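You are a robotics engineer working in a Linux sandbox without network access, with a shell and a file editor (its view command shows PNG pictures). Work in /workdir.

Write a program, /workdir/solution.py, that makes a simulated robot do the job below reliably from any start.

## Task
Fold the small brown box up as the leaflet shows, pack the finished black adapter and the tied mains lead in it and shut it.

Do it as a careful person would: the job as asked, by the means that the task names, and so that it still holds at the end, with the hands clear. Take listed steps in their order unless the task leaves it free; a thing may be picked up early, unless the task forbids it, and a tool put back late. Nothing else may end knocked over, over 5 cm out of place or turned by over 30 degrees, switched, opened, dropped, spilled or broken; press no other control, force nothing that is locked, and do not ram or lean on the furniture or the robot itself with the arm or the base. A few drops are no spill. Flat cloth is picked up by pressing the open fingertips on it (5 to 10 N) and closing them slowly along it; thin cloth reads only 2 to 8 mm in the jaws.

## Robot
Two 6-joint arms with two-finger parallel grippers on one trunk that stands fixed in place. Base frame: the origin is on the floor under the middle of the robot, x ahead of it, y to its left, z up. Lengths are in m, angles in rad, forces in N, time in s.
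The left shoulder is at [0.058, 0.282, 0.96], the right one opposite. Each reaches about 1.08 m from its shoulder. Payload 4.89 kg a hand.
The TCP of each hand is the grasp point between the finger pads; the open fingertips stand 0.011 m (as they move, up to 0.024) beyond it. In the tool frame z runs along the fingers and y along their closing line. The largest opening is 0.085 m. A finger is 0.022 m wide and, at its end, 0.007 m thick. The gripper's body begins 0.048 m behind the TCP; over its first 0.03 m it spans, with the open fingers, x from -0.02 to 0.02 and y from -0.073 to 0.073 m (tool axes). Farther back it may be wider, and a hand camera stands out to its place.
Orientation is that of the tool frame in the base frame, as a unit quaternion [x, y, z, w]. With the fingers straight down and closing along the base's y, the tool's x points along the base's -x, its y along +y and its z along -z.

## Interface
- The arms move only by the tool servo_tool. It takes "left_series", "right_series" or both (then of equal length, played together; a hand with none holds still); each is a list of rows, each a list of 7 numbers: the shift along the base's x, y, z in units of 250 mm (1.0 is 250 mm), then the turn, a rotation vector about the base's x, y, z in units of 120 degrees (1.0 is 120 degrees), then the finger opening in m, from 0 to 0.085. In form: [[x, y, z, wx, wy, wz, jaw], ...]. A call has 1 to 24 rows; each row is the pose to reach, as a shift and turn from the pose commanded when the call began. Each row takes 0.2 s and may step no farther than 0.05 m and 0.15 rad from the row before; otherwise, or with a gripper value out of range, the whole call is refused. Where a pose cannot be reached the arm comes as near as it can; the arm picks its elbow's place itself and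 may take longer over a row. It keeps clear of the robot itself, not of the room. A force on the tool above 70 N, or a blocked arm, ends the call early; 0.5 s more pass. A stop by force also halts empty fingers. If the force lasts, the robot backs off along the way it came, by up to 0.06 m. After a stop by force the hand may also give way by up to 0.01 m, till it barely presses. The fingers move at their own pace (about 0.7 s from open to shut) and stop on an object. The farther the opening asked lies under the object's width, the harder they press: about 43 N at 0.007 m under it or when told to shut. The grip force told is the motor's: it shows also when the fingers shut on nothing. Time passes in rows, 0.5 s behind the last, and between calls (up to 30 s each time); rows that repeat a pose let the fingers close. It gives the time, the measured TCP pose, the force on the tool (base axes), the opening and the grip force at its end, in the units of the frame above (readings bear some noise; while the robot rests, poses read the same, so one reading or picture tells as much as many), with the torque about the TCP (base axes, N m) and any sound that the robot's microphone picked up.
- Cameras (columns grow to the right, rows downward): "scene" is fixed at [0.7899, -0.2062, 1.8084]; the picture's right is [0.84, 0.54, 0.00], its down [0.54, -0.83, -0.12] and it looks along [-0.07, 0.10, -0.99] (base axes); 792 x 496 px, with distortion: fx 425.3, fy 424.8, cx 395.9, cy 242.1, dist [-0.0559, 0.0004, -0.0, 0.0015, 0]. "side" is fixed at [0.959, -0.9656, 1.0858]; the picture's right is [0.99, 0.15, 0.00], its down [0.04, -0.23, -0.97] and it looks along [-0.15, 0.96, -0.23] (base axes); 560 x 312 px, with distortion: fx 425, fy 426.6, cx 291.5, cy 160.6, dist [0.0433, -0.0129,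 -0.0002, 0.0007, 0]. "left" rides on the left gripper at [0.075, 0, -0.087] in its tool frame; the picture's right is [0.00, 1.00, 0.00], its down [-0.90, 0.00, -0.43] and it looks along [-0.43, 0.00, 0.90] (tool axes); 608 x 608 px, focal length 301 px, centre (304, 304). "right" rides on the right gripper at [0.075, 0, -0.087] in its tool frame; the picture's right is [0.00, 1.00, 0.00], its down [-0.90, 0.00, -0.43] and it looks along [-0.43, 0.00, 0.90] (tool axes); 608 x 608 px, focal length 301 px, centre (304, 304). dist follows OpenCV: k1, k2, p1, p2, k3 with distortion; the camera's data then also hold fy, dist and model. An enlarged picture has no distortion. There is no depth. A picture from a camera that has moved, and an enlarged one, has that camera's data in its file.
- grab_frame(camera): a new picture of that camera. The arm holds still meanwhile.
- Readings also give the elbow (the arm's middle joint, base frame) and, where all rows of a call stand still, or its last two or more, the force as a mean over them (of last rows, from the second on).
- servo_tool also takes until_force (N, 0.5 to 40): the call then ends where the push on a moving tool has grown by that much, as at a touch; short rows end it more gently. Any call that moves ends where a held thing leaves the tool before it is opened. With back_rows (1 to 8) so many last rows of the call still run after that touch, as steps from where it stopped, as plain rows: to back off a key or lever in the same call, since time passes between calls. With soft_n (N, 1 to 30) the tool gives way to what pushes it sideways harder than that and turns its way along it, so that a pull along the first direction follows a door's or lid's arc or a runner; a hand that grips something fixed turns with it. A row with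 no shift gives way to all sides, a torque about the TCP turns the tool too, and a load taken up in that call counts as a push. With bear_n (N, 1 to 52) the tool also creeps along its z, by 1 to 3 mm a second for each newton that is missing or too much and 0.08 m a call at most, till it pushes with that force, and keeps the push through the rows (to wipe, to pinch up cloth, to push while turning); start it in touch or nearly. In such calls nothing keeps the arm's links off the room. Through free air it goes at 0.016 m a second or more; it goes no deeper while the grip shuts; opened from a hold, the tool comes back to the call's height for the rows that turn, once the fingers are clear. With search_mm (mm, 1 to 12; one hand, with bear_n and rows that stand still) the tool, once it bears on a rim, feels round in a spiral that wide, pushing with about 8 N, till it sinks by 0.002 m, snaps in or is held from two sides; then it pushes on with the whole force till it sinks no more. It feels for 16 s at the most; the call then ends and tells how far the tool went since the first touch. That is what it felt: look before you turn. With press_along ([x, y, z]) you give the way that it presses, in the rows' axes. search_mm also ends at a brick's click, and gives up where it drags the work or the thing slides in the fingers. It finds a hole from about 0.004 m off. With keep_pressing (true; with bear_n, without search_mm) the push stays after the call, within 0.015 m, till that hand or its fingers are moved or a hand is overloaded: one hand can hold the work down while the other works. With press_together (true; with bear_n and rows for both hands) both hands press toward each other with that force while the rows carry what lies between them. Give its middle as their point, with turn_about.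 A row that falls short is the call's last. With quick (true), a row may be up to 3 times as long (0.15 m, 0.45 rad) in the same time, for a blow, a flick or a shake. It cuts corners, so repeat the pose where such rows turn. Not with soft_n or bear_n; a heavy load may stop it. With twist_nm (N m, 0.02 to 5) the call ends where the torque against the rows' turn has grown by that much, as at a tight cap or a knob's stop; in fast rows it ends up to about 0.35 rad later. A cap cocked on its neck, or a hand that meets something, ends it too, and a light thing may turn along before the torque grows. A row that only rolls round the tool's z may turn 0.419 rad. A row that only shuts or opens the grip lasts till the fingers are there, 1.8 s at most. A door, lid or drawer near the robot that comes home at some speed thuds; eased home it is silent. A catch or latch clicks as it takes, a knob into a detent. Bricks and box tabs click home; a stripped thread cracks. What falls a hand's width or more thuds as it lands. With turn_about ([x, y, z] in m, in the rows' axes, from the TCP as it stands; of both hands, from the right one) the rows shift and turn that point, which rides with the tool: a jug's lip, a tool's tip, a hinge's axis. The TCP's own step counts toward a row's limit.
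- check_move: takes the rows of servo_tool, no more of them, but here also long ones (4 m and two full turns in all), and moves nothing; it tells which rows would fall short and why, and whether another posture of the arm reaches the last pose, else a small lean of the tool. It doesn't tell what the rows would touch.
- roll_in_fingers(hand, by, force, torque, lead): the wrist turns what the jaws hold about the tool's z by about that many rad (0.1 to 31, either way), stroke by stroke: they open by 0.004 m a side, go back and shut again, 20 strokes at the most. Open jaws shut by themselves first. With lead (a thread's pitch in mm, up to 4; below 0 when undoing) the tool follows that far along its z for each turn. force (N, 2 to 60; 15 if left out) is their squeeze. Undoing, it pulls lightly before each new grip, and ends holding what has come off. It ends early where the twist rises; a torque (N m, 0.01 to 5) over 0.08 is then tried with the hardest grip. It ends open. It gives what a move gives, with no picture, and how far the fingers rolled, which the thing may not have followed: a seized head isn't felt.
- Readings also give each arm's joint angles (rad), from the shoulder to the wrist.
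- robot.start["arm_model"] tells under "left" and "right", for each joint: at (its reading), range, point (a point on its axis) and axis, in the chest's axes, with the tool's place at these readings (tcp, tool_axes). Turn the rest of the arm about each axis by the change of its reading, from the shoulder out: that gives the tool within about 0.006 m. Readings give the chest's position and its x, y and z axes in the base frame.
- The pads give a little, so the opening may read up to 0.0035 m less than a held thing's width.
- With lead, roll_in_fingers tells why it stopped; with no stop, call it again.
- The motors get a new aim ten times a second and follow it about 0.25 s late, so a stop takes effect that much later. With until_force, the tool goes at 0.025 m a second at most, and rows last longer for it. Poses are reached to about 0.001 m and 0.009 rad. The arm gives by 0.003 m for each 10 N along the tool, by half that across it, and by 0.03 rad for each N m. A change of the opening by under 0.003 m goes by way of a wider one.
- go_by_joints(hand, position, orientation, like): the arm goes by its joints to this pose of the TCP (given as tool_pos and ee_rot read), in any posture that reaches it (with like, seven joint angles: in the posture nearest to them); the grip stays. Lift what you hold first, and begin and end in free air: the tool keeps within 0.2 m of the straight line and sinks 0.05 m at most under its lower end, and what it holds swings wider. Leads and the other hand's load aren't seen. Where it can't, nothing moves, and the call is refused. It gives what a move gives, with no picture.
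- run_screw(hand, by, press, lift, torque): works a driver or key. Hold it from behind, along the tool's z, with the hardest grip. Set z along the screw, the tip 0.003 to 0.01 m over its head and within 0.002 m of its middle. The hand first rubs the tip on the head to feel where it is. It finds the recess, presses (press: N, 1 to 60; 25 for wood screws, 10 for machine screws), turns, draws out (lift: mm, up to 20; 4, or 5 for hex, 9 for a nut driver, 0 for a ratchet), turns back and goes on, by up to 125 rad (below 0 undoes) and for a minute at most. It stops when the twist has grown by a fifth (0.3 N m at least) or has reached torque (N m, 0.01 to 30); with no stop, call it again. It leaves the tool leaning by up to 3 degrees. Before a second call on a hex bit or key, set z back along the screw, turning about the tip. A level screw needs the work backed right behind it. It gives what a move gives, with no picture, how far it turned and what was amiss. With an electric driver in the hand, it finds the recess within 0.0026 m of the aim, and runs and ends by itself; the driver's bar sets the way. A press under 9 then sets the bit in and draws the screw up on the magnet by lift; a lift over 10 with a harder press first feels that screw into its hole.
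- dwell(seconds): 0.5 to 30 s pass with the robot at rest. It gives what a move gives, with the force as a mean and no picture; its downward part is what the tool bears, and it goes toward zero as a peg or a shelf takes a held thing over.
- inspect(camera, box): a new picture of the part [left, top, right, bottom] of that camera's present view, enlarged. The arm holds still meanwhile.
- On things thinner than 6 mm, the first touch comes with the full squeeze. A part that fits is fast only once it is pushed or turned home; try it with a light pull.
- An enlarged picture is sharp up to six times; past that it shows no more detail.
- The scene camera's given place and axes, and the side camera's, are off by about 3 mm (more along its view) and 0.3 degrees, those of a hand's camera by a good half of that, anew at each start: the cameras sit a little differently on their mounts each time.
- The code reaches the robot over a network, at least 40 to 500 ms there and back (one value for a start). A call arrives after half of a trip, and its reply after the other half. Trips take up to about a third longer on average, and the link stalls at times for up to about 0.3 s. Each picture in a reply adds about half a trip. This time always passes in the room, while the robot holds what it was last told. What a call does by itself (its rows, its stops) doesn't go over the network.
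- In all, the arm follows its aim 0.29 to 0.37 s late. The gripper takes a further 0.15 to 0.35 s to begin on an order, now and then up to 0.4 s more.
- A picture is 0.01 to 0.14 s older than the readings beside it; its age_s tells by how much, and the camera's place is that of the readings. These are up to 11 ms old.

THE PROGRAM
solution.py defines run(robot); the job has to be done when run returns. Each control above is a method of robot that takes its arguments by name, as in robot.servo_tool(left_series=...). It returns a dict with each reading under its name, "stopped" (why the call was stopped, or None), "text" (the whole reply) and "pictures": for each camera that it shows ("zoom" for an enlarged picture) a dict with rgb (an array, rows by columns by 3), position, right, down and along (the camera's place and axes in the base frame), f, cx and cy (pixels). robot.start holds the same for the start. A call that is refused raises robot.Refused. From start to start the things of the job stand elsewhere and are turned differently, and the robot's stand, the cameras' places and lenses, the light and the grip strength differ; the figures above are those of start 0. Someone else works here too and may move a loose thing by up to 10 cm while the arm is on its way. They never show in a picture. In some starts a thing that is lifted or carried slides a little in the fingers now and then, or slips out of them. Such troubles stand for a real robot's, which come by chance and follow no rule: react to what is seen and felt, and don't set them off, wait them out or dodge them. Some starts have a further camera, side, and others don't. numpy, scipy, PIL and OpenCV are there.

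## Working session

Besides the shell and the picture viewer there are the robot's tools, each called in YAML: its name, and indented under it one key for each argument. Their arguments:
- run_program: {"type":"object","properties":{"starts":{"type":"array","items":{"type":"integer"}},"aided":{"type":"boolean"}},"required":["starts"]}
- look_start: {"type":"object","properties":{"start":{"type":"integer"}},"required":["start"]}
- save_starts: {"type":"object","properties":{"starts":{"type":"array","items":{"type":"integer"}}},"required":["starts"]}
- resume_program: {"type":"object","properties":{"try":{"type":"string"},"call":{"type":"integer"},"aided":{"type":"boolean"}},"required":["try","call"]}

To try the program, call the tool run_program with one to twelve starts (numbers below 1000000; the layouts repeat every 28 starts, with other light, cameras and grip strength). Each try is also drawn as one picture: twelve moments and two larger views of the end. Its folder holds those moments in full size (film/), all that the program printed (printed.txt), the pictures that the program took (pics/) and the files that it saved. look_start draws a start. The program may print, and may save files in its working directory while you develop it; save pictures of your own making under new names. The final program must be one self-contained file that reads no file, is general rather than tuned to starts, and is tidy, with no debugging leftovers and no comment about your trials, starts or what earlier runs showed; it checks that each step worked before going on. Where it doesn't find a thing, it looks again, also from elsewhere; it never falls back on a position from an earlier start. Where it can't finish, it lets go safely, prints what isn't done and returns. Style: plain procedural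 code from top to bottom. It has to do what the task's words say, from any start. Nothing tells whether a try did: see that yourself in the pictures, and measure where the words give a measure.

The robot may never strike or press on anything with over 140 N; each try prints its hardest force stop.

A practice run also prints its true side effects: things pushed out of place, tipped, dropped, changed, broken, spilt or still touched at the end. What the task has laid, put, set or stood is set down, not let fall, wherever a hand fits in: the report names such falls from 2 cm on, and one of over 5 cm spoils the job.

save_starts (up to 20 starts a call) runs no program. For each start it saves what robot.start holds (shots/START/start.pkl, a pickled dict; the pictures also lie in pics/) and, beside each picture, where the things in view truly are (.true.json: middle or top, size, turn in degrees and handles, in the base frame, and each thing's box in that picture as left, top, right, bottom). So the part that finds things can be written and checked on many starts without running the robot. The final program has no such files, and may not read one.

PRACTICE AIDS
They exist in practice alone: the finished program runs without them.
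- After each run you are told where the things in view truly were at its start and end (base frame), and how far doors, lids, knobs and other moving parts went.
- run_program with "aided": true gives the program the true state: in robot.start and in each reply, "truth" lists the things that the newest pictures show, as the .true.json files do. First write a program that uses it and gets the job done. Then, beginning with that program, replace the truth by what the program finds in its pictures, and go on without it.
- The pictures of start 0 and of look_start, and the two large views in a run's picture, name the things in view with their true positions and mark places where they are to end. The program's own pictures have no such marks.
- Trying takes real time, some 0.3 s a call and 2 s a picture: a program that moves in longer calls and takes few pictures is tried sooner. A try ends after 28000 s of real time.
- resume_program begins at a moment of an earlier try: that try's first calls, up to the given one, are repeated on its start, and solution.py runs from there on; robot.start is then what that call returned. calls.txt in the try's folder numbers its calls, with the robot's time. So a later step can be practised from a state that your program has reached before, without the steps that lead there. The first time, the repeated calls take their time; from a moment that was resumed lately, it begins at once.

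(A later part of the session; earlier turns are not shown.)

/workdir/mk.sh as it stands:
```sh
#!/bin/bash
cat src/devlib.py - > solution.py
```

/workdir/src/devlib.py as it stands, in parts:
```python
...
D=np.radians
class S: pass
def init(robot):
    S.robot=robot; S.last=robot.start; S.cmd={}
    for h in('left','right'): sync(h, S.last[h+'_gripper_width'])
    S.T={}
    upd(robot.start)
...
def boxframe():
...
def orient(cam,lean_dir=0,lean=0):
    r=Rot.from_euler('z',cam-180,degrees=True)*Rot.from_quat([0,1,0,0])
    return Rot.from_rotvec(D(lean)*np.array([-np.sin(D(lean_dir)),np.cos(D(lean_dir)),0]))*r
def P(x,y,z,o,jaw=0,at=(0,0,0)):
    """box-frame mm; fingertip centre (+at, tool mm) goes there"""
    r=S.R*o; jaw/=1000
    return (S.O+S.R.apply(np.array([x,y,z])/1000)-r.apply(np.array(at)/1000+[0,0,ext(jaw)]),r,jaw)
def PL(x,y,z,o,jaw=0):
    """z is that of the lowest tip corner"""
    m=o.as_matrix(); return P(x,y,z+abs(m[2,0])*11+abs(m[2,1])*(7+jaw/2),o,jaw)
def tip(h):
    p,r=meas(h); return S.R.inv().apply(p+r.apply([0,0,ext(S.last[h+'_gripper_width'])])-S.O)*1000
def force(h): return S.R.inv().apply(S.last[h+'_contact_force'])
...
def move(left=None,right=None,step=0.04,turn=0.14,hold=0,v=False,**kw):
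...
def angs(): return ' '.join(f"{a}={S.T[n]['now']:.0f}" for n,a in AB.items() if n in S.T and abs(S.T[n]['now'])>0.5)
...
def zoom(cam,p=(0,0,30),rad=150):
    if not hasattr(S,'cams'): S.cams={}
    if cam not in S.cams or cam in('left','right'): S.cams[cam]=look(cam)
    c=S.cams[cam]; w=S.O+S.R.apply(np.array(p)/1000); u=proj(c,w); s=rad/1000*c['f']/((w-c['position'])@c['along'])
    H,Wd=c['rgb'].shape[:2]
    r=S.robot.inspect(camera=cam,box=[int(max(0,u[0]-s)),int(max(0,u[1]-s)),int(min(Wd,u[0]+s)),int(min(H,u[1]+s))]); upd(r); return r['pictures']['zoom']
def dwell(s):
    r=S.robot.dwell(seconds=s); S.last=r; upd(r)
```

run_program:
  starts: [14]
  aided: true

```text
start 14: the program ran to its end; ended at 46 s after 25 calls; force stops 0; side effects: none; picture: runs/006_start14/film.png
truly, at the start (base frame, m): small brown box middle [0.5, -0.029, 0.741], turned -3.0 degrees; finished black adapter middle [0.645, -0.331, 0.764], turned 110.0 degrees; small brown box inside top [0.5, -0.028, 0.742], turned -3.0 degrees; tied mains lead middle [0.649, 0.309, 0.754], turned 113.0 degrees; small brown box right lid wing middle [0.612, 0.146, 0.741], turned to 0.0 degrees (shut 90.0, open 0.0); small brown box lid flap middle [0.512, 0.23, 0.741], turned to -0.0 degrees (shut 90.0, open 0.0); leaflet middle [0.786, 0.003, 0.883], turned -91.0 degrees; small brown box lid middle [0.508, 0.148, 0.741], turned to -0.0 degrees (shut 90.0, open 0.0); small brown box right back ear middle [0.618, 0.055, 0.741], turned to 0.0 degrees (shut 90.0, open 0.0); white adapter cover middle [0.668, -0.56, 0.749], turned 1.0 degrees; white adapter cover middle [0.574, -0.568, 0.749], turned -2.0 degrees; small brown box inner wall middle [0.493, -0.179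, 0.741], turned to -0.0 degrees (shut 90.0, open 0.0); small brown box back wall middle [0.504, 0.061, 0.741], turned to -0.0 degrees (shut 90.0, open 0.0); small brown box right front ear middle [0.609, -0.123, 0.741], turned to -0.0 degrees (shut 90.0, open 0.0); small brown box wall top middle [0.494, -0.149, 0.741], turned to -0.0 degrees (shut 90.0, open 0.0); white adapter cover middle [0.48, -0.562, 0.749], turned 3.0 degrees
truly, at the end (base frame, m): small brown box middle [0.5, -0.029, 0.741], turned -3.0 degrees; finished black adapter middle [0.645, -0.331, 0.764], turned 110.0 degrees; small brown box inside top [0.5, -0.028, 0.742], turned -3.0 degrees; tied mains lead middle [0.649, 0.309, 0.754], turned 113.0 degrees; small brown box wall top middle [0.494, -0.149, 0.741], turned to -0.0 degrees (shut 90.0, open 0.0); small brown box front wall middle [0.496, -0.119, 0.741], turned to -0.0 degrees (shut 90.0, open 0.0); small brown box inner wall middle [0.493, -0.179, 0.741], turned to -0.0 degrees (shut 90.0, open 0.0); small brown box left front ear middle [0.382, -0.112, 0.741], turned to -0.0 degrees (shut 90.0, open 0.0); small brown box left side middle [0.386, -0.024, 0.741], turned to -0.0 degrees (shut 90.0, open 0.0); small brown box right front ear middle [0.609, -0.123, 0.741], turned to -0.0 degrees (shut 90.0, open 0.0); small brown box right side middle [0.614, -0.034, 0.741], turned to -0.0 degrees (shut 90.0, open 0.0); small brown box back wall middle [0.504, 0.061, 0.741], turned to -0.0 degrees (shut 90.0, open 0.0); small brown box left back ear middle [0.39, 0.065, 0.741], turned to 0.0 degrees (shut 90.0, open 0.0); small brown box lid middle [0.508, 0.148, 0.741], turned to -0.0 degrees (shut 90.0, open 0.0); small brown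 box left lid wing middle [0.405, 0.156, 0.741], turned to 0.0 degrees (shut 90.0, open 0.0); small brown box right back ear middle [0.618, 0.055, 0.741], turned to 0.0 degrees (shut 90.0, open 0.0)
truly, parts that move: small brown box right lid wing turns from 90 (shut) to 0 (open) degrees: 0 at the start, 0 to 0 on the way, 0 at the end; small brown box lid flap turns from 90 (shut) to 0 (open) degrees: -0 at the start, -0 to -0 on the way, -0 at the end; small brown box lid turns from 90 (shut) to 0 (open) degrees: -0 at the start, -0 to -0 on the way, -0 at the end; small brown box right back ear turns from 90 (shut) to 0 (open) degrees: 0 at the start, 0 to 0 on the way, 0 at the end; small brown box inner wall turns from 90 (shut) to 0 (open) degrees: -0 at the start, -0 to -0 on the way, -0 at the end; small brown box back wall turns from 90 (shut) to 0 (open) degrees: -0 at the start, -0 to -0 on the way, -0 at the end; small brown box right front ear turns from 90 (shut) to 0 (open) degrees: -0 at the start, -0 to -0 on the way, -0 at the end; small brown box wall top turns from 90 (shut) to 0 (open) degrees: -0 at the start, -0 to -0 on the way, -0 at the end
-0.1 -0.4  0.1] jaw 0.0856 err [0. 0. 0.] 
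   stay r tip [-110.  -170.3    0.2] F [ 0.6 -0.9  1.5] jaw 0.0856 err [0.  0.1 0.1] 
   above r tip [-110.3 -170.1    9.8] F [-0.4 -0.1 -0.3] jaw 0.0396 err [-0.2 -0.1 -0.2] 
[-110.3 -170.1    9.8]
  ! stopped in row 13 (right hand): the force on the tool changed by as much as was asked; the commanded pose now lies on the row's line, as far along as the tool got
   touch r tip [-110.2 -169.9    0.2] F [1.1 0.5 0.9] jaw 0.0396 err [0. 0. 0.] 
   stay r tip [-110.2 -170.     0.2] F [ 0.  -0.6  0.5] jaw 0.0396 err [ 0.  -0.1  0. ] 
   above r tip [-110.6 -170.3    9.8] F [-0.2 -0.2  0.8] jaw 0.0001 err [-0.5 -0.3 -0.2] 
[-110.6 -170.3    9.8]
  ! stopped in row 13 (right hand): the force on the tool changed by as much as was asked; the commanded pose now lies on the row's line, as far along as the tool got
   touch r tip [-110.2 -169.9    0. ] F [-0.2 -0.3  0.3] jaw 0.0001 err [0. 0. 0.] 
   stay r tip [-110.2 -169.9    0. ] F [-0.6 -0.9  0.2] jaw 0.0001 err [0. 0. 0.] 
t: 24.6
left_tool_pos: [0.7123, 0.2852, 0.9979]
left_ee_rot: [0.0, 1.0, 0.0, 0.0]
left_contact_force: [-0.4, -0.6, -0.1]
left_ft_torque: [-0.01, 0.01, -0.03]
left_gripper_width: 0.0851
left_gripper_force: 0.1
left_joint angles: [0.0, 0.426, 0.0, 1.422, 1.848, 1.571, 0.002]
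left_elbow: [0.2331, 0.4144, 1.347]
right_tool_pos: [0.3821, -0.1936, 0.764]
right_ee_rot: [0.025, 1.0, 0.001, -0.001]
right_contact_force: [-0.2, -0.3, 0.3]
right_ft_torque: [0.0, -0.01, 0.02]
right_gripper_width: 0.0001
right_gripper_force: 28.2
right_joint angles: [0.264, 0.284, 0.0, 2.463, 2.747, 1.569, 0.314]
right_elbow: [0.1759, -0.3843, 1.3671]
right joints allow a turn about the tool's z of: [2.618, -3.316]
chest position: [0.0001, -0.0, 0.9599]
chest axes: [[1.0, 0.0, 0.0], [0.0, 1.0, 0.0], [0.0, 0.0, 1.0]]
stopped in row 13 (right hand): the force on the tool changed by as much as was asked; the commanded pose now lies on the row's line, as far along as the tool got stopped in row 13 (right hand): the force on the tool changed by as much as was asked; the commanded pose now lies on the row's line, as far along as the tool got
   above r tip [-110.6 -170.3    9.7] F [-0.2 -0.4  0.9] jaw 0.0001 err [-0.5 -0.3 -0.3] 
   look l tip [-50.7  19.8 119.8] F [-1.1  0.3  0.1] jaw 0.0851 err [-0.7 -0.2 -0.3] 
   look r tip [ -50.  -119.8  149.9] F [ 1.5 -0.1  0.5] jaw 0.0001 err [ 0.   0.1 -0.1] 
   look l tip [-51.   60.2 279.7] F [ 0.3  0.5 -0.2] jaw 0.0851 err [-1.   0.3 -0.3]
```

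```bash
cd /workdir; d=$(ls -d runs/* | tail -1); cat $d/printed.txt; ls $d/pics/*.png
```

```text
box [500. -29. 740.] -2.64 tilt 0
   above r tip [-111.9 -169.4   10.6] F [ 0.3 -0.7  0.2] jaw 0.0856 err [-1.9  0.7  0.4] 
[-111.8 -169.4   10.7]
  ! stopped in row 13 (right hand): the force on the tool changed by as much as was asked; the commanded pose now lies on the row's line, as far along as the tool got
   touch r tip [-110.  -170.4    0.1] F [-0.1 -0.4  0.1] jaw 0.0856 err [0. 0. 0.] 
   stay r tip [-110.  -170.3    0.2] F [ 0.6 -0.9  1.5] jaw 0.0856 err [0.  0.1 0.1] 
   above r tip [-110.3 -170.1    9.8] F [-0.4 -0.1 -0.3] jaw 0.0396 err [-0.2 -0.1 -0.2] 
[-110.3 -170.1    9.8]
  ! stopped in row 13 (right hand): the force on the tool changed by as much as was asked; the commanded pose now lies on the row's line, as far along as the tool got
   touch r tip [-110.2 -169.9    0.2] F [1.1 0.5 0.9] jaw 0.0396 err [0. 0. 0.] 
   stay r tip [-110.2 -170.     0.2] F [ 0.  -0.6  0.5] jaw 0.0396 err [ 0.  -0.1  0. ] 
   above r tip [-110.6 -170.3    9.8] F [-0.2 -0.2  0.8] jaw 0.0001 err [-0.5 -0.3 -0.2] 
[-110.6 -170.3    9.8]
  ! stopped in row 13 (right hand): the force on the tool changed by as much as was asked; the commanded pose now lies on the row's line, as far along as the tool got
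   touch r tip [-110.2 -169.9    0. ] F [-0.2 -0.3  0.3] jaw 0.0001 err [0. 0. 0.] 
   stay r tip [-110.2 -169.9    0. ] F [-0.6 -0.9  0.2] jaw 0.0001 err [0. 0. 0.] 
t: 24.6
left_tool_pos: [0.7123, 0.2852, 0.9979]
left_ee_rot: [0.0, 1.0, 0.0, 0.0]
left_contact_force: [-0.4, -0.6, -0.1]
left_ft_torque: [-0.01, 0.01, -0.03]
left_gripper_width: 0.0851
left_gripper_force: 0.1
left_joint angles: [0.0, 0.426, 0.0, 1.422, 1.848, 1.571, 0.002]
left_elbow: [0.2331, 0.4144, 1.347]
right_tool_pos: [0.3821, -0.1936, 0.764]
right_ee_rot: [0.025, 1.0, 0.001, -0.001]
right_contact_force: [-0.2, -0.3, 0.3]
right_ft_torque: [0.0, -0.01, 0.02]
right_gripper_width: 0.0001
right_gripper_force: 28.2
right_joint angles: [0.264, 0.284, 0.0, 2.463, 2.747, 1.569, 0.314]
right_elbow: [0.1759, -0.3843, 1.3671]
right joints allow a turn about the tool's z of: [2.618, -3.316]
chest position: [0.0001, -0.0, 0.9599]
chest axes: [[1.0, 0.0, 0.0], [0.0, 1.0, 0.0], [0.0, 0.0, 1.0]]
stopped in row 13 (right hand): the force on the tool changed by as much as was asked; the commanded pose now lies on the row's line, as far along as the tool got stopped in row 13 (right hand): the force on the tool changed by as much as was asked; the commanded pose now lies on the row's line, as far along as the tool got
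   above r tip [-110.6 -170.3    9.7] F [-0.2 -0.4  0.9] jaw 0.0001 err [-0.5 -0.3 -0.3] 
   look l tip [-50.7  19.8 119.8] F [-1.1  0.3  0.1] jaw 0.0851 err [-0.7 -0.2 -0.3] 
   look r tip [ -50.  -119.8  149.9] F [ 1.5 -0.1  0.5] jaw 0.0001 err [ 0.   0.1 -0.1] 
   look l tip [-51.   60.2 279.7] F [ 0.3  0.5 -0.2] jaw 0.0851 err [-1.   0.3 -0.3] 
runs/006_start14/pics/000_left.png
runs/006_start14/pics/000_right.png
runs/006_start14/pics/000_scene.png
runs/006_start14/pics/000_side.png
runs/006_start14/pics/020_left.png
runs/006_start14/pics/022_left.png
runs/006_start14/pics/025_left.png
runs/006_start14/pics/027_left.png
runs/006_start14/pics/030_left.png
runs/006_start14/pics/032_left.png
```

```bash
cd /workdir; cat > mont.py <<'E'
import sys,glob,cv2,numpy as np
# usage: mont.py pattern cols width [first:last] [run]
pat,cols,w=sys.argv[1],int(sys.argv[2]),int(sys.argv[3])
d=sorted(glob.glob('runs/'+(sys.argv[5] if len(sys.argv)>5 else '')+'*'),key=lambda s:int(s[5:].split('_')[0]))[-1]
fs=[f for f in sorted(glob.glob(d+'/'+pat)) if '/pics/000_' not in f]
if len(sys.argv)>4: fs=eval('fs['+sys.argv[4]+']') if ':' in sys.argv[4] else [fs[int(i)] for i in sys.argv[4].split(',')]
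ims=[]
for f in fs:
    im=cv2.imread(f)
    if 'zoom' in f and im.shape[1]>im.shape[0]: c=(im.shape[1]-int(im.shape[0]*1.25))//2; im=im[:,c:-c]
    im=cv2.resize(im,(w,im.shape[0]*w//im.shape[1]),interpolation=cv2.INTER_AREA)
    im=(255*(im/255)**0.8).astype('u1')
    cv2.putText(im,f.split('/')[-1][:-4],(3,15),0,0.5,(0,255,255),1); ims.append(im)
rows=[]
for i in range(0,len(ims),cols):
    r=ims[i:i+cols]; h=max(x.shape[0] for x in r); o=np.zeros((h,w*cols,3),'u1')
    for k,x in enumerate(r): o[:x.shape[0],k*w:k*w+w]=x
    rows.append(o)
cv2.imwrite('v/m.png',np.vstack(rows)); print(d,len(ims))
E
python3 mont.py 'pics/*left.png' 3 500
```

```text
runs/006_start14 6
```

View /workdir/v/m.png

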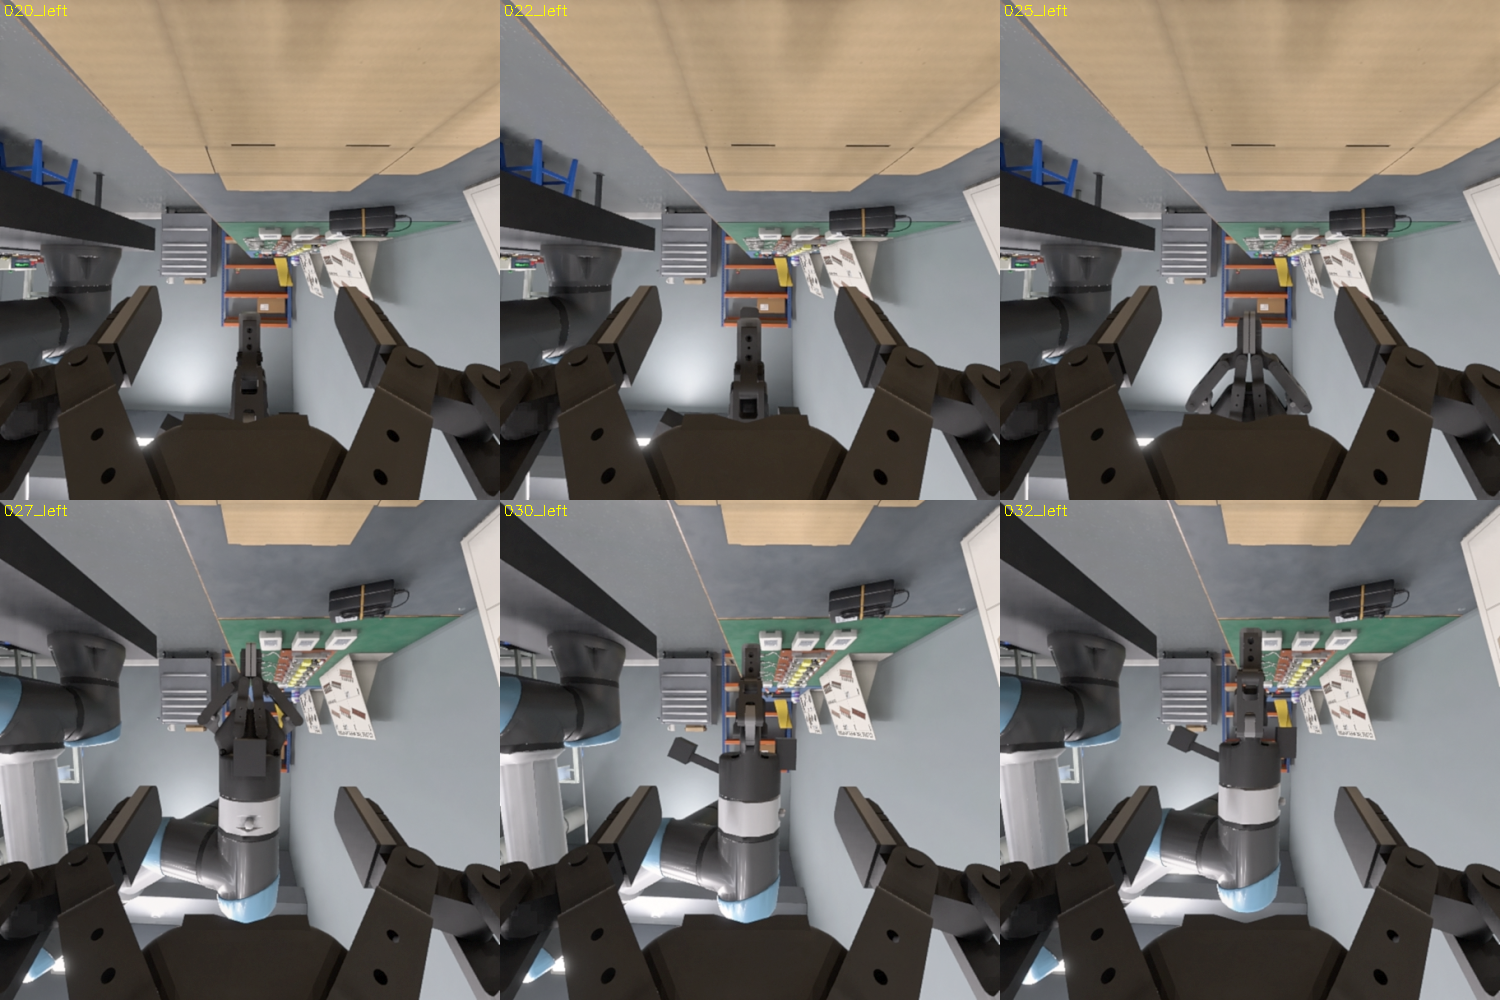

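```bash
cd /workdir; cat >> src/devlib.py <<'E'
def print(*a):
    with open('log.txt','a') as f: f.write(' '.join(str(x) for x in a)+'\n')
E
cat > lg.sh <<'E'
#!/bin/bash
d=$(ls -d /workdir/runs/$1* | sort -t/ -k4 -n | tail -1); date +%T; echo $d; cat $(find $d -name log.txt)
E
chmod +x lg.sh; ./mk.sh <<'E'
def run(robot):
    init(robot); boxframe()
    o=orient(180); oh=orient(70,70,35)
    move(right=P(-160,-30,60,o),left=PL(30,45,60,oh),hold=2,v='above')
    move(right=P(-160,-30,6,o),left=PL(30,45,6,oh),hold=1,v='above')
    move(left=PL(30,45,-5,oh),step=0.002,until_force=3,v='touch')
    move(left=PL(30,45,-2,oh),hold=2,v='press')
    move(right=P(-160,-30,0.0,o),step=0.002,hold=2,v='down')
    move(right=P(-148,-30,0.0,o),step=0.001,until_force=2,v='edge')
    zoom('side',(-80,0,20),120)
    e=tip('right')[0]; R=56-0.7
    def arc(a): return P(e+56-R*np.cos(D(a)),-30,R*np.sin(D(a)),o)
    move(right=arc(0),hold=2,v='preload')
    for a in (10,20,30,40):
        move(right=[arc(a-5),arc(a)],hold=2,v=a)
    zoom('side',(-80,0,20),120)
    move(right=P(-165,-30,20,o),hold=2,v='released')
    zoom('side',(-80,0,20),120); print(angs())
    dwell(10); print(angs())
E
```

```text
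(no output)
```

run_program:
  starts: [14]
  aided: true

```text
start 14: the program ran to its end; ended at 33 s after 17 calls; force stops 0; side effects: adapter box is still touched; picture: runs/007_start14/film.png
truly, at the start (base frame, m): small brown box middle [0.5, -0.029, 0.741], turned -3.0 degrees; finished black adapter middle [0.645, -0.331, 0.764], turned 110.0 degrees; small brown box inside top [0.5, -0.028, 0.742], turned -3.0 degrees; tied mains lead middle [0.649, 0.309, 0.754], turned 113.0 degrees; small brown box right lid wing middle [0.612, 0.146, 0.741], turned to 0.0 degrees (shut 90.0, open 0.0); small brown box lid flap middle [0.512, 0.23, 0.741], turned to -0.0 degrees (shut 90.0, open 0.0); leaflet middle [0.786, 0.003, 0.883], turned -91.0 degrees; small brown box lid middle [0.508, 0.148, 0.741], turned to -0.0 degrees (shut 90.0, open 0.0); small brown box right back ear middle [0.618, 0.055, 0.741], turned to 0.0 degrees (shut 90.0, open 0.0); white adapter cover middle [0.668, -0.56, 0.749], turned 1.0 degrees; white adapter cover middle [0.574, -0.568, 0.749], turned -2.0 degrees; small brown box inner wall middle [0.493, -0.179, 0.741], turned to -0.0 degrees (shut 90.0, open 0.0); small brown box back wall middle [0.504, 0.061, 0.741], turned to -0.0 degrees (shut 90.0, open 0.0); small brown box right front ear middle [0.609, -0.123, 0.741], turned to -0.0 degrees (shut 90.0, open 0.0); small brown box wall top middle [0.494, -0.149, 0.741], turned to -0.0 degrees (shut 90.0, open 0.0); white adapter cover middle [0.48, -0.562, 0.749], turned 3.0 degrees
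truly, at the end (base frame, m): small brown box middle [0.5, -0.029, 0.741], turned -3.0 degrees; finished black adapter middle [0.645, -0.331, 0.764], turned 110.0 degrees; small brown box inside top [0.5, -0.028, 0.742], turned -3.0 degrees; tied mains lead middle [0.649, 0.309, 0.754], turned 113.0 degrees; small brown box back wall middle [0.504, 0.061, 0.741], turned to 0.0 degrees (shut 90.0, open 0.0); small brown box left side middle [0.386, -0.024, 0.741], turned to 0.0 degrees (shut 90.0, open 0.0); small brown box right back ear middle [0.618, 0.055, 0.741], turned to 0.1 degrees (shut 90.0, open 0.0); small brown box left front ear middle [0.382, -0.112, 0.741], turned to -0.0 degrees (shut 90.0, open 0.0); small brown box right side middle [0.614, -0.034, 0.741], turned to 0.1 degrees (shut 90.0, open 0.0); small brown box lid middle [0.508, 0.148, 0.741], turned to -0.0 degrees (shut 90.0, open 0.0); small brown box left back ear middle [0.39, 0.065, 0.741], turned to 0.0 degrees (shut 90.0, open 0.0); small brown box right lid wing middle [0.611, 0.146, 0.741], turned to -0.0 degrees (shut 90.0, open 0.0); small brown box front wall middle [0.496, -0.119, 0.741], turned to -0.0 degrees (shut 90.0, open 0.0); small brown box right front ear middle [0.609, -0.123, 0.741], turned to -0.0 degrees (shut 90.0, open 0.0); small brown box wall top middle [0.494, -0.149, 0.741], turned to -0.0 degrees (shut 90.0, open 0.0); small brown box left lid wing middle [0.405, 0.156, 0.741], turned to -0.0 degrees (shut 90.0, open 0.0)
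truly, parts that move: small brown box right lid wing turns from 90 (shut) to 0 (open) degrees: 0 at the start, 0 to 0 on the way, -0 at the end; small brown box lid flap turns from 90 (shut) to 0 (open) degrees: -0 at the start, -0 to -0 on the way, -0 at the end; small brown box lid turns from 90 (shut) to 0 (open) degrees: -0 at the start, -0 to -0 on the way, -0 at the end; small brown box right back ear turns from 90 (shut) to 0 (open) degrees: 0 at the start, 0 to 0.1 on the way, 0.1 at the end; small brown box inner wall turns from 90 (shut) to 0 (open) degrees: -0 at the start, -0 to -0 on the way, -0 at the end; small brown box back wall turns from 90 (shut) to 0 (open) degrees: -0 at the start, -0 to 0.1 on the way, 0 at the end; small brown box right front ear turns from 90 (shut) to 0 (open) degrees: -0 at the start, -0 to -0 on the way, -0 at the end; small brown box wall top turns from 90 (shut) to 0 (open) degrees: -0 at the start, -0 to -0 on the way, -0 at the end
```

```bash
cd /workdir; ./lg.sh; python3 mont.py 'pics/*zoom.png' 3 400
```

```text
15:48:57
/workdir/runs/007_start14
box [500. -29. 740.] -2.64 tilt 0
   above l tip [29.6 45.3 66.6] F [-0.9 -0.5 -0.8] jaw 0.0002 err [-0.3  0.2  0.4] 
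   above r tip [-159.5  -30.4   59.6] F [0.5 0.4 0.6] jaw 0.0001 err [ 0.4 -0.4 -0.4] 
   above l tip [31.2 45.  13. ] F [ 0.4 -0.2 -0.3] jaw 0.0002 err [ 1.2 -0.1  0.8] 
   above r tip [-160.   -31.1    5.4] F [ 0.6 -0.4  0.1] jaw 0.0001 err [-0.1 -1.  -0.6] 
  ! stopped in row 5 (left hand): the force on the tool changed by as much as was asked; the commanded pose now lies on the row's line, as far along as the tool got
   touch l tip [31.  45.   8.3] F [ 0.3 -0.1 -0.1] jaw 0.0002 err [0. 0. 0.] 
   press l tip [30.9 45.1  8. ] F [1.3 1.4 9.8] jaw 0.0002 err [0.7 0.1 3.7] 
   down r tip [-160.4  -30.8   -0.3] F [0.5 0.3 0.3] jaw 0.0001 err [-0.5 -0.7 -0.3] 
  ! stopped in row 5 (right hand): the force on the tool changed by as much as was asked; the commanded pose now lies on the row's line, as far along as the tool got
   edge r tip [-157.4  -31.1    0. ] F [ 0.9 -0.5  0.6] jaw 0.0001 err [0. 0. 0.] 
   preload r tip [-157.1  -30.3   -0.2] F [-0.2 -0.3  0.2] jaw 0.0001 err [-0.5 -0.2 -0.2] 
   10 r tip [-156.3  -29.7    9. ] F [-0.2  0.3  0.3] jaw 0.0001 err [-0.5  0.4 -0.6] 
   20 r tip [-153.6  -30.5   18.2] F [-0.4 -0.6 -0.1] jaw 0.0001 err [-0.4 -0.4 -0.7] 
   30 r tip [-149.4  -30.2   26.5] F [-0.1 -0.7 -0.7] jaw 0.0001 err [-0.2 -0.1 -1.1] 
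   40 r tip [-144.4  -30.3   34.3] F [ 0.7  0.2 -0.8] jaw 0.0001 err [-0.8 -0.2 -1.2] 
   released r tip [-166.1  -30.    19.5] F [0.2 0.3 0.5] jaw 0.0001 err [-1.2  0.1 -0.5] 


runs/007_start14 3
```

View /workdir/v/m.png

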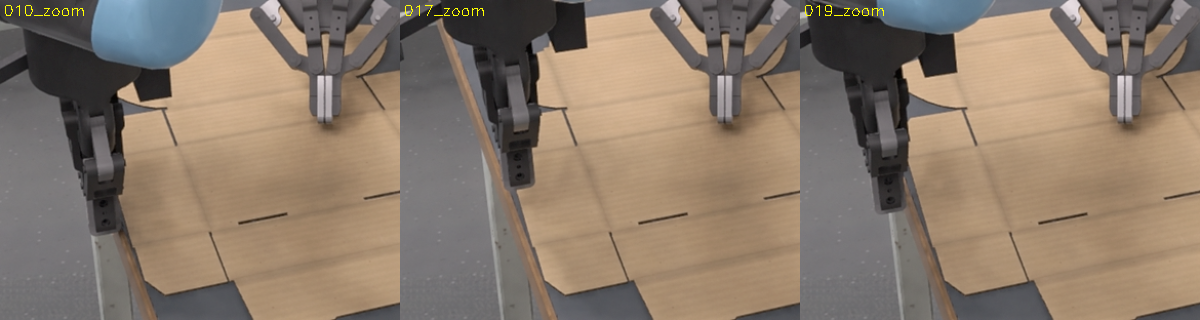

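```bash
cd /workdir; ./mk.sh <<'E'
def run(robot):
    init(robot); boxframe()
    o=orient(180); oh=orient(110,110,35)
    move(right=P(160,-30,60,o),left=PL(-20,45,60,oh))
    move(right=P(160,-30,6,o),left=PL(-20,45,6,oh))
    move(left=PL(-20,45,-3,oh),step=0.003,hold=2,v='press')
    move(right=P(160,-30,0.4,o),step=0.002,hold=2,v='down')
    move(right=P(148,-30,0.4,o),step=0.001,until_force=2,v='edge')
    zoom('side',(80,0,20),120)
    e=tip('right')[0]; R=56-0.7
    def arc(a): return P(e-56+R*np.cos(D(a)),-30,R*np.sin(D(a)),o)
    move(right=arc(0),hold=2,v='preload')
    for a in (10,20,30,40):
        move(right=[arc(a-5),arc(a)],hold=2,v=a)
    zoom('side',(80,0,20),120)
    move(right=P(165,-30,20,o),hold=2,v='released')
    zoom('side',(80,0,20),120); print(angs())
    dwell(10); print(angs())
E
```

```text
(no output)
```

run_program:
  starts: [14]
  aided: true

```text
start 14: the program ran to its end; ended at 31 s after 16 calls; force stops 0; side effects: adapter box is still touched; picture: runs/008_start14/film.png
truly, at the start (base frame, m): small brown box middle [0.5, -0.029, 0.741], turned -3.0 degrees; finished black adapter middle [0.645, -0.331, 0.764], turned 110.0 degrees; small brown box inside top [0.5, -0.028, 0.742], turned -3.0 degrees; tied mains lead middle [0.649, 0.309, 0.754], turned 113.0 degrees; small brown box right lid wing middle [0.612, 0.146, 0.741], turned to 0.0 degrees (shut 90.0, open 0.0); small brown box lid flap middle [0.512, 0.23, 0.741], turned to -0.0 degrees (shut 90.0, open 0.0); leaflet middle [0.786, 0.003, 0.883], turned -91.0 degrees; small brown box lid middle [0.508, 0.148, 0.741], turned to -0.0 degrees (shut 90.0, open 0.0); small brown box right back ear middle [0.618, 0.055, 0.741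], turned to 0.0 degrees (shut 90.0, open 0.0); white adapter cover middle [0.668, -0.56, 0.749], turned 1.0 degrees; white adapter cover middle [0.574, -0.568, 0.749], turned -2.0 degrees; small brown box inner wall middle [0.493, -0.179, 0.741], turned to -0.0 degrees (shut 90.0, open 0.0); small brown box back wall middle [0.504, 0.061, 0.741], turned to -0.0 degrees (shut 90.0, open 0.0); small brown box right front ear middle [0.609, -0.123, 0.741], turned to -0.0 degrees (shut 90.0, open 0.0); small brown box wall top middle [0.494, -0.149, 0.741], turned to -0.0 degrees (shut 90.0, open 0.0); white adapter cover middle [0.48, -0.562, 0.749], turned 3.0 degrees
truly, at the end (base frame, m): small brown box middle [0.499, -0.029, 0.741], turned -3.0 degrees; finished black adapter middle [0.645, -0.331, 0.764], turned 110.0 degrees; small brown box inside top [0.499, -0.027, 0.742], turned -3.0 degrees; tied mains lead middle [0.649, 0.309, 0.754], turned 113.0 degrees; small brown box back wall middle [0.504, 0.061, 0.741], turned to 0.0 degrees (shut 90.0, open 0.0); small brown box right side middle [0.613, -0.034, 0.742], turned to 1.1 degrees (shut 90.0, open 0.0); small brown box right front ear middle [0.609, -0.123, 0.742], turned to -0.0 degrees (shut 90.0, open 0.0); small brown box left back ear middle [0.39, 0.066, 0.741], turned to 0.1 degrees (shut 90.0, open 0.0); small brown box left side middle [0.385, -0.023, 0.741], turned to 0.1 degrees (shut 90.0, open 0.0); small brown box lid middle [0.508, 0.148, 0.741], turned to -0.0 degrees (shut 90.0, open 0.0); small brown box right back ear middle [0.617, 0.055, 0.742], turned to 0.1 degrees (shut 90.0, open 0.0); leaflet middle [0.786, 0.003, 0.883], turned -91.0 degrees; small brown box left lid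 wing middle [0.405, 0.156, 0.741], turned to 0.0 degrees (shut 90.0, open 0.0); small brown box front wall middle [0.495, -0.119, 0.741], turned to -0.0 degrees (shut 90.0, open 0.0); small brown box left front ear middle [0.381, -0.112, 0.741], turned to -0.0 degrees (shut 90.0, open 0.0); small brown box right lid wing middle [0.611, 0.146, 0.741], turned to -0.0 degrees (shut 90.0, open 0.0)
truly, parts that move: small brown box right lid wing turns from 90 (shut) to 0 (open) degrees: 0 at the start, 0 to 0 on the way, -0 at the end; small brown box lid flap turns from 90 (shut) to 0 (open) degrees: -0 at the start, -0 to -0 on the way, -0 at the end; small brown box lid turns from 90 (shut) to 0 (open) degrees: -0 at the start, -0 to -0 on the way, -0 at the end; small brown box right back ear turns from 90 (shut) to 0 (open) degrees: 0 at the start, 0 to 0.1 on the way, 0.1 at the end; small brown box inner wall turns from 90 (shut) to 0 (open) degrees: -0 at the start, -0 to -0 on the way, -0 at the end; small brown box back wall turns from 90 (shut) to 0 (open) degrees: -0 at the start, -0 to 0.1 on the way, 0 at the end; small brown box right front ear turns from 90 (shut) to 0 (open) degrees: -0 at the start, -0 to -0 on the way, -0 at the end; small brown box wall top turns from 90 (shut) to 0 (open) degrees: -0 at the start, -0 to -0 on the way, -0 at the end
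```

```bash
cd /workdir; ./lg.sh; python3 mont.py 'pics/*zoom.png' 3 400
```

```text
15:50:37
/workdir/runs/008_start14
box [500. -29. 740.] -2.64 tilt 0
   press l tip [-19.1  44.9   7.5] F [-1.6  0.6 10.9] jaw 0.0 err [ 0.8 -0.   4.2] 
   down r tip [159.6 -29.6   0.5] F [-0.1 -0.1 -0.2] jaw 0.0 err [-0.3  0.3  0.1] 
  ! stopped in row 11 (right hand): the force on the tool changed by as much as was asked; the commanded pose now lies on the row's line, as far along as the tool got
   edge r tip [152.5 -30.    0.9] F [0.4 1.1 0.9] jaw 0.0 err [0. 0. 0.] 
   preload r tip [151.9 -30.6   0. ] F [ 1.6 -1.1 -0.3] jaw 0.0 err [-0.1 -0.4  0. ] 
   10 r tip [151.3 -30.3   8.9] F [-0.3 -0.8  0.7] jaw 0.0 err [ 0.2 -0.1 -0.7] RS=1
   20 r tip [148.6 -30.6  18.1] F [ 0.7 -0.4  0.4] jaw 0.0 err [-0.  -0.4 -0.8] RS=1
   30 r tip [144.3 -30.5  27.2] F [-0.8 -0.3  0.4] jaw 0.0 err [-0.3 -0.3 -0.4] RS=1
   40 r tip [139.  -30.2  34.4] F [-1.2 -0.2  0.1] jaw 0.0 err [-0.   0.  -1.1] RS=1
   released r tip [165.4 -30.2  18.3] F [-0.6 -0.9 -0.8] jaw 0.0 err [ 0.3 -0.1 -1.7] RS=1
RS=1
RS=1
runs/008_start14 3
```

View /workdir/v/m.png

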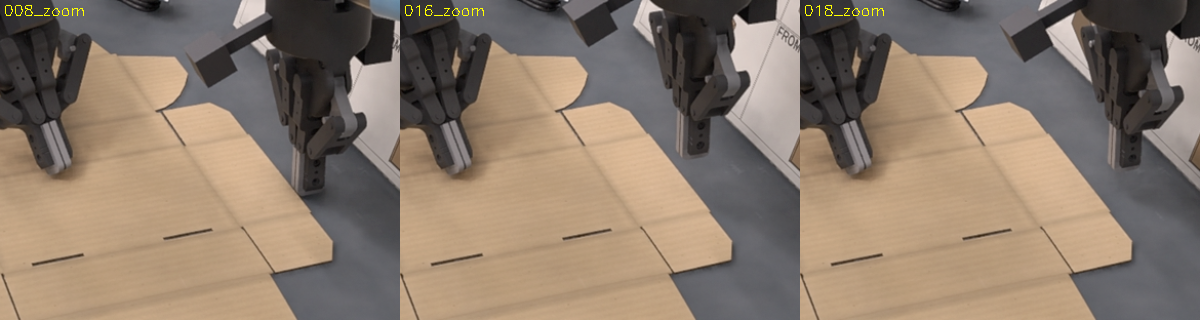

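```bash
cd /workdir; ./mk.sh <<'E'
def run(robot):
    init(robot); boxframe()
    o=orient(180); oh=orient(110,110,25); Y=10
    move(right=P(160,Y,60,o),left=PL(-30,Y,60,oh))
    move(right=P(160,Y,6,o),left=PL(-30,Y,6,oh))
    move(left=PL(-30,Y,-8,oh),step=0.003,hold=2,v='press')
    zoom('side',(80,0,20),120)
    for pre in (1.5,2.5,3.5):
        move(right=[P(160,Y,4,o),P(160,Y,0.2,o)],hold=2,v='down')
        R=56-pre
        def arc(a): return P(97+R*np.cos(D(a)),Y,R*np.sin(D(a)),o)
        move(right=arc(0),step=0.002,hold=2,v='preload')
        for a in (4,10,20,30):
            move(right=[arc(a-2),arc(a)],step=0.002,hold=2,v=a)
        ok=S.T['right side']['now']>15
        if ok: zoom('side',(80,0,20),120)
        move(right=P(165,Y,20,o),hold=2,v='released')
        if ok: break
    if ok:
        move(right=P(160,Y,0.2,o),hold=2,v='down')
        move(right=arc(0),step=0.002,hold=2,v='preload')
        move(right=[arc(a) for a in range(3,61,3)],hold=2,v=60)
        move(right=P(160,Y,20,o),step=0.01,hold=2,v='released')
        dwell(10); print(angs())
        move(right=[P(160,Y,3,o),P(135,Y,3,o),P(120,Y,25,o),P(98,Y,35,o)],step=0.01,hold=2,v=90)
        move(right=P(160,Y,35,o),step=0.01,hold=2,v='released')
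        dwell(10); print(angs())
        zoom('side',(80,0,20),120)
E
```

```text
(no output)
```

run_program:
  starts: [14]
  aided: true

```text
start 14: the program ran to its end; ended at 58 s after 22 calls; force stops 0; side effects: adapter box is still touched; picture: runs/009_start14/film.png
truly, at the start (base frame, m): small brown box middle [0.5, -0.029, 0.741], turned -3.0 degrees; finished black adapter middle [0.645, -0.331, 0.764], turned 110.0 degrees; small brown box inside top [0.5, -0.028, 0.742], turned -3.0 degrees; tied mains lead middle [0.649, 0.309, 0.754], turned 113.0 degrees; small brown box right lid wing middle [0.612, 0.146, 0.741], turned to 0.0 degrees (shut 90.0, open 0.0); small brown box lid flap middle [0.512, 0.23, 0.741], turned to -0.0 degrees (shut 90.0, open 0.0); leaflet middle [0.786, 0.003, 0.883], turned -91.0 degrees; small brown box lid middle [0.508, 0.148, 0.741], turned to -0.0 degrees (shut 90.0, open 0.0); small brown box right back ear middle [0.618, 0.055, 0.741], turned to 0.0 degrees (shut 90.0, open 0.0); white adapter cover middle [0.668, -0.56, 0.749], turned 1.0 degrees; white adapter cover middle [0.574, -0.568, 0.749], turned -2.0 degrees; small brown box inner wall middle [0.493, -0.179, 0.741], turned to -0.0 degrees (shut 90.0, open 0.0); small brown box back wall middle [0.504, 0.061, 0.741], turned to -0.0 degrees (shut 90.0, open 0.0); small brown box right front ear middle [0.609, -0.123, 0.741], turned to -0.0 degrees (shut 90.0, open 0.0); small brown box wall top middle [0.494, -0.149, 0.741], turned to -0.0 degrees (shut 90.0, open 0.0); white adapter cover middle [0.48, -0.562, 0.749], turned 3.0 degrees
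truly, at the end (base frame, m): small brown box middle [0.5, -0.029, 0.741], turned -3.0 degrees; finished black adapter middle [0.645, -0.331, 0.764], turned 110.0 degrees; small brown box inside top [0.5, -0.028, 0.742], turned -3.0 degrees; tied mains lead middle [0.649, 0.309, 0.754], turned 113.0 degrees; small brown box right side middle [0.606, -0.034, 0.761], turned to 44.6 degrees (shut 90.0, open 0.0); small brown box back wall middle [0.505, 0.061, 0.741], turned to 0.1 degrees (shut 90.0, open 0.0); small brown box left side middle [0.386, -0.024, 0.741], turned to 0.1 degrees (shut 90.0, open 0.0); small brown box right back ear middle [0.61, 0.055, 0.76], turned to 0.1 degrees (shut 90.0, open 0.0); small brown box left back ear middle [0.391, 0.065, 0.741], turned to 0.1 degrees (shut 90.0, open 0.0); small brown box front wall middle [0.496, -0.119, 0.741], turned to -0.0 degrees (shut 90.0, open 0.0); small brown box right front ear middle [0.602, -0.123, 0.761], turned to -0.0 degrees (shut 90.0, open 0.0); leaflet middle [0.786, 0.003, 0.883], turned -91.0 degrees; small brown box left front ear middle [0.382, -0.113, 0.741], turned to -0.0 degrees (shut 90.0, open 0.0); small brown box wall top middle [0.494, -0.15, 0.741], turned to -0.0 degrees (shut 90.0, open 0.0); small brown box lid middle [0.509, 0.147, 0.741], turned to -0.1 degrees (shut 90.0, open 0.0); small brown box inner wall middle [0.493, -0.18, 0.741], turned to -0.0 degrees (shut 90.0, open 0.0)
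truly, parts that move: small brown box right lid wing turns from 90 (shut) to 0 (open) degrees: 0 at the start, 0 to 0 on the way, 0 at the end; small brown box lid flap turns from 90 (shut) to 0 (open) degrees: -0 at the start, -0 to -0 on the way, -0 at the end; small brown box lid turns from 90 (shut) to 0 (open) degrees: -0 at the start, -0.1 to -0 on the way, -0.1 at the end; small brown box right back ear turns from 90 (shut) to 0 (open) degrees: 0 at the start, 0 to 0.1 on the way, 0.1 at the end; small brown box inner wall turns from 90 (shut) to 0 (open) degrees: -0 at the start, -0 to -0 on the way, -0 at the end; small brown box back wall turns from 90 (shut) to 0 (open) degrees: -0 at the start, -0 to 0.1 on the way, 0.1 at the end; small brown box right front ear turns from 90 (shut) to 0 (open) degrees: -0 at the start, -0 to -0 on the way, -0 at the end; small brown box wall top turns from 90 (shut) to 0 (open) degrees: -0 at the start, -0 to -0 on the way, -0 at the end
```

```bash
cd /workdir; ./lg.sh; python3 mont.py 'pics/*zoom.png' 3 400
```

```text
15:52:54
/workdir/runs/009_start14
box [500. -29. 740.] -2.64 tilt 0
   press l tip [-29.3  10.1   6. ] F [-3.7  1.3 22. ] jaw 0.0 err [0.6 0.1 9.3] 
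   down r tip [159.4   9.7   0.2] F [-0.4 -0.1 -0.3] jaw 0.0 err [-0.7 -0.4  0. ] 
   preload r tip [152.5   9.8   0.8] F [6.  3.6 0.9] jaw 0.0 err [ 0.9 -0.3  0.8] RS=1
   4 r tip [152.5   9.9   4.4] F [ 3.6  0.1 -0.8] jaw 0.0 err [ 1.1 -0.2  0.6] RS=4
   10 r tip [152.    9.8  10.4] F [ 4.5 -0.5 -0.3] jaw 0.0 err [ 1.3 -0.3  1. ] RS=11
   20 r tip [149.3   9.5  19.6] F [5.2 1.7 0.2] jaw 0.0 err [ 0.9 -0.6  1. ] RS=20
   30 r tip [145.4   9.6  28.2] F [4.4 0.6 0.7] jaw 0.0 err [ 1.1 -0.6  1. ] RS=30
   released r tip [164.    9.8  19.7] F [ 0.6 -0.2  0. ] jaw 0.0 err [-0.9 -0.2 -0.3] RS=10
   down r tip [159.3   9.6  -0.2] F [-0.5 -1.  -0.2] jaw 0.0 err [-0.8 -0.5 -0.4] RS=10
   preload r tip [152.    9.6   0.9] F [3.1 0.2 0.5] jaw 0.0 err [ 0.4 -0.4  0.9] RS=10
   60 r tip [124.4  10.   47.6] F [0.9 0.  0. ] jaw 0.0 err [ 0.2 -0.1  0.4] RS=62
   released r tip [159.2   9.3  20.2] F [-1.   0.5  0. ] jaw 0.0 err [-0.8 -0.8  0.2] RS=29
RS=29
   90 r tip [97.9  9.6 34.4] F [ 1.9 -0.  -1.3] jaw 0.0 err [-0.1 -0.4 -0.6] RS=90
   released r tip [159.4   9.6  35.3] F [0.1 0.8 1.2] jaw 0.0 err [-0.6 -0.5  0.3] RS=45
RS=45
runs/009_start14 3
```

```bash
cd /workdir; tail -3 runs/009*/calls.txt; ./mk.sh <<'E'
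def run(robot):
    init(robot); S.O=np.array([0.5,-0.029,0.74]); S.R=Rot.from_euler('z',D(-2.9))
    o=orient(270); Y=-25
    move(right=P(160,Y,45,orient(200)))
    o=orient(200)
    move(right=P(99,Y,40,o),step=0.01,hold=2,v=90)
    dwell(25); print(angs(),force('right'))
    move(right=P(150,Y,45,o),step=0.01,hold=2,v='released')
    for a in (110,130,150,170,178):
        rr=45
        move(right=[P(98+rr*np.cos(D(b)),Y,2+rr*np.sin(D(b)),o) for b in list(range(60,a,10))+[a]],step=0.01,hold=4,v=a)
        if a>160: zoom('side',(80,0,20),120)
        move(right=[P(98+rr*np.cos(D(b)),Y,2+rr*np.sin(D(b)),o) for b in list(range(a,30,-10))],step=0.01,hold=2,v='released')
    zoom('side',(80,0,20),120)
E
```

```text
20 47.4 s servo_tool
21 58.0 s dwell
22 58.2 s inspect
```

resume_program:
  try: "009_start14"
  call: 22
  aided: true

```text
start 14: the program ran to its end; ended at 128 s after 18 calls; force stops 0; side effects: adapter box is still touched; adapter box right side is still touched; picture: runs/010_start14/film.png
truly, at the start (base frame, m): small brown box middle [0.5, -0.029, 0.741], turned -3.0 degrees; finished black adapter middle [0.645, -0.331, 0.764], turned 110.0 degrees; small brown box inside top [0.5, -0.028, 0.742], turned -3.0 degrees; tied mains lead middle [0.649, 0.309, 0.754], turned 113.0 degrees; small brown box right lid wing middle [0.612, 0.146, 0.741], turned to 0.0 degrees (shut 90.0, open 0.0); small brown box lid flap middle [0.512, 0.23, 0.741], turned to -0.0 degrees (shut 90.0, open 0.0); leaflet middle [0.786, 0.003, 0.883], turned -91.0 degrees; small brown box lid middle [0.508, 0.148, 0.741], turned to -0.0 degrees (shut 90.0, open 0.0); small brown box right back ear middle [0.618, 0.055, 0.741], turned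 to 0.0 degrees (shut 90.0, open 0.0); white adapter cover middle [0.668, -0.56, 0.749], turned 1.0 degrees; white adapter cover middle [0.574, -0.568, 0.749], turned -2.0 degrees; small brown box inner wall middle [0.493, -0.179, 0.741], turned to -0.0 degrees (shut 90.0, open 0.0); small brown box back wall middle [0.504, 0.061, 0.741], turned to -0.0 degrees (shut 90.0, open 0.0); small brown box right front ear middle [0.609, -0.123, 0.741], turned to -0.0 degrees (shut 90.0, open 0.0); small brown box wall top middle [0.494, -0.149, 0.741], turned to -0.0 degrees (shut 90.0, open 0.0); white adapter cover middle [0.48, -0.562, 0.749], turned 3.0 degrees
truly, at the end (base frame, m): small brown box middle [0.5, -0.029, 0.741], turned -3.0 degrees; finished black adapter middle [0.645, -0.331, 0.764], turned 110.0 degrees; small brown box inside top [0.501, -0.028, 0.742], turned -3.0 degrees; tied mains lead middle [0.649, 0.309, 0.754], turned 113.0 degrees; small brown box right side middle [0.611, -0.035, 0.755], turned to 29.4 degrees (shut 90.0, open 0.0); small brown box right front ear middle [0.606, -0.124, 0.755], turned to -0.0 degrees (shut 90.0, open 0.0); small brown box back wall middle [0.505, 0.061, 0.741], turned to 0.1 degrees (shut 90.0, open 0.0); small brown box left side middle [0.387, -0.024, 0.741], turned to 0.1 degrees (shut 90.0, open 0.0); small brown box left back ear middle [0.391, 0.065, 0.741], turned to 0.1 degrees (shut 90.0, open 0.0); small brown box front wall middle [0.496, -0.119, 0.741], turned to -0.0 degrees (shut 90.0, open 0.0); small brown box right back ear middle [0.615, 0.054, 0.755], turned to 0.0 degrees (shut 90.0, open 0.0); small brown box left front ear middle [0.383, -0.113, 0.741], turned to -0.0 degrees (shut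 90.0, open 0.0); small brown box wall top middle [0.495, -0.15, 0.741], turned to -0.0 degrees (shut 90.0, open 0.0); leaflet middle [0.786, 0.003, 0.883], turned -91.0 degrees; small brown box lid middle [0.509, 0.147, 0.741], turned to -0.1 degrees (shut 90.0, open 0.0); small brown box inner wall middle [0.493, -0.18, 0.741], turned to -0.0 degrees (shut 90.0, open 0.0)
truly, parts that move: small brown box right lid wing turns from 90 (shut) to 0 (open) degrees: 0 at the start, 0 to 0 on the way, 0 at the end; small brown box lid flap turns from 90 (shut) to 0 (open) degrees: -0 at the start, -0 to -0 on the way, -0 at the end; small brown box lid turns from 90 (shut) to 0 (open) degrees: -0 at the start, -0.1 to -0 on the way, -0.1 at the end; small brown box right back ear turns from 90 (shut) to 0 (open) degrees: 0 at the start, 0 to 0.1 on the way, 0 at the end; small brown box inner wall turns from 90 (shut) to 0 (open) degrees: -0 at the start, -0 to -0 on the way, -0 at the end; small brown box back wall turns from 90 (shut) to 0 (open) degrees: -0 at the start, -0 to 0.1 on the way, 0.1 at the end; small brown box right front ear turns from 90 (shut) to 0 (open) degrees: -0 at the start, -0 to -0 on the way, -0 at the end; small brown box wall top turns from 90 (shut) to 0 (open) degrees: -0 at the start, -0 to -0 on the way, -0 at the end
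```

```bash
cd /workdir; ./lg.sh; python3 mont.py 'pics/*zoom.png' 3 400
```

```text
15:56:21
/workdir/runs/010_start14
   90 r tip [ 99.3 -24.8  40.2] F [ 0.6 -0.3  0.8] jaw 0.0 err [0.3 0.1 0.2] RS=44
RS=44 [ 0.6  0.  -0.7]
   released r tip [150.  -24.5  44.9] F [-0.4  0.4 -1.2] jaw 0.0 err [ 0.1  0.5 -0.1] RS=44
   110 r tip [ 82.4 -24.6  44.6] F [ 0.8 -0.5  0.5] jaw 0.0 err [-0.1  0.3  0.4] RS=44
   released r tip [132.9 -25.   30.8] F [-0.   0.5  0.6] jaw 0.0 err [ 0.4 -0.  -0.1] RS=31
   130 r tip [ 69.2 -24.8  36.5] F [-0.1 -0.  -1.5] jaw 0.0 err [0.2 0.2 0.1] RS=34
   released r tip [133.  -25.3  30.5] F [-0.2  0.3 -0.4] jaw 0.0 err [ 0.5 -0.4 -0.4] RS=31
   150 r tip [ 59.5 -24.9  24.4] F [-0.5 -0.6 -0.9] jaw 0.0 err [ 0.5  0.1 -0.1] RS=34
   released r tip [132.5 -25.1  30.8] F [ 1.  -0.1  0. ] jaw 0.0 err [-0.  -0.1 -0.1] RS=32
   170 r tip [ 53.8 -24.    9.5] F [ 0.1 -0.5  0.8] jaw 0.0 err [ 0.1  1.  -0.3] RS=34
   released r tip [132.6 -24.9  31. ] F [ 0.  -0.9 -0.3] jaw 0.0 err [0.1 0.1 0.1] RS=32
   178 r tip [ 53.1 -25.    3.6] F [ 0.3 -0.4 -0.5] jaw 0.0 err [ 0.1 -0.   0.1] RS=34
   released r tip [133.6 -24.5  29.1] F [-0.1 -0.2  0.3] jaw 0.0 err [ 0.1  0.4 -0.6] RS=29
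runs/010_start14 4
```

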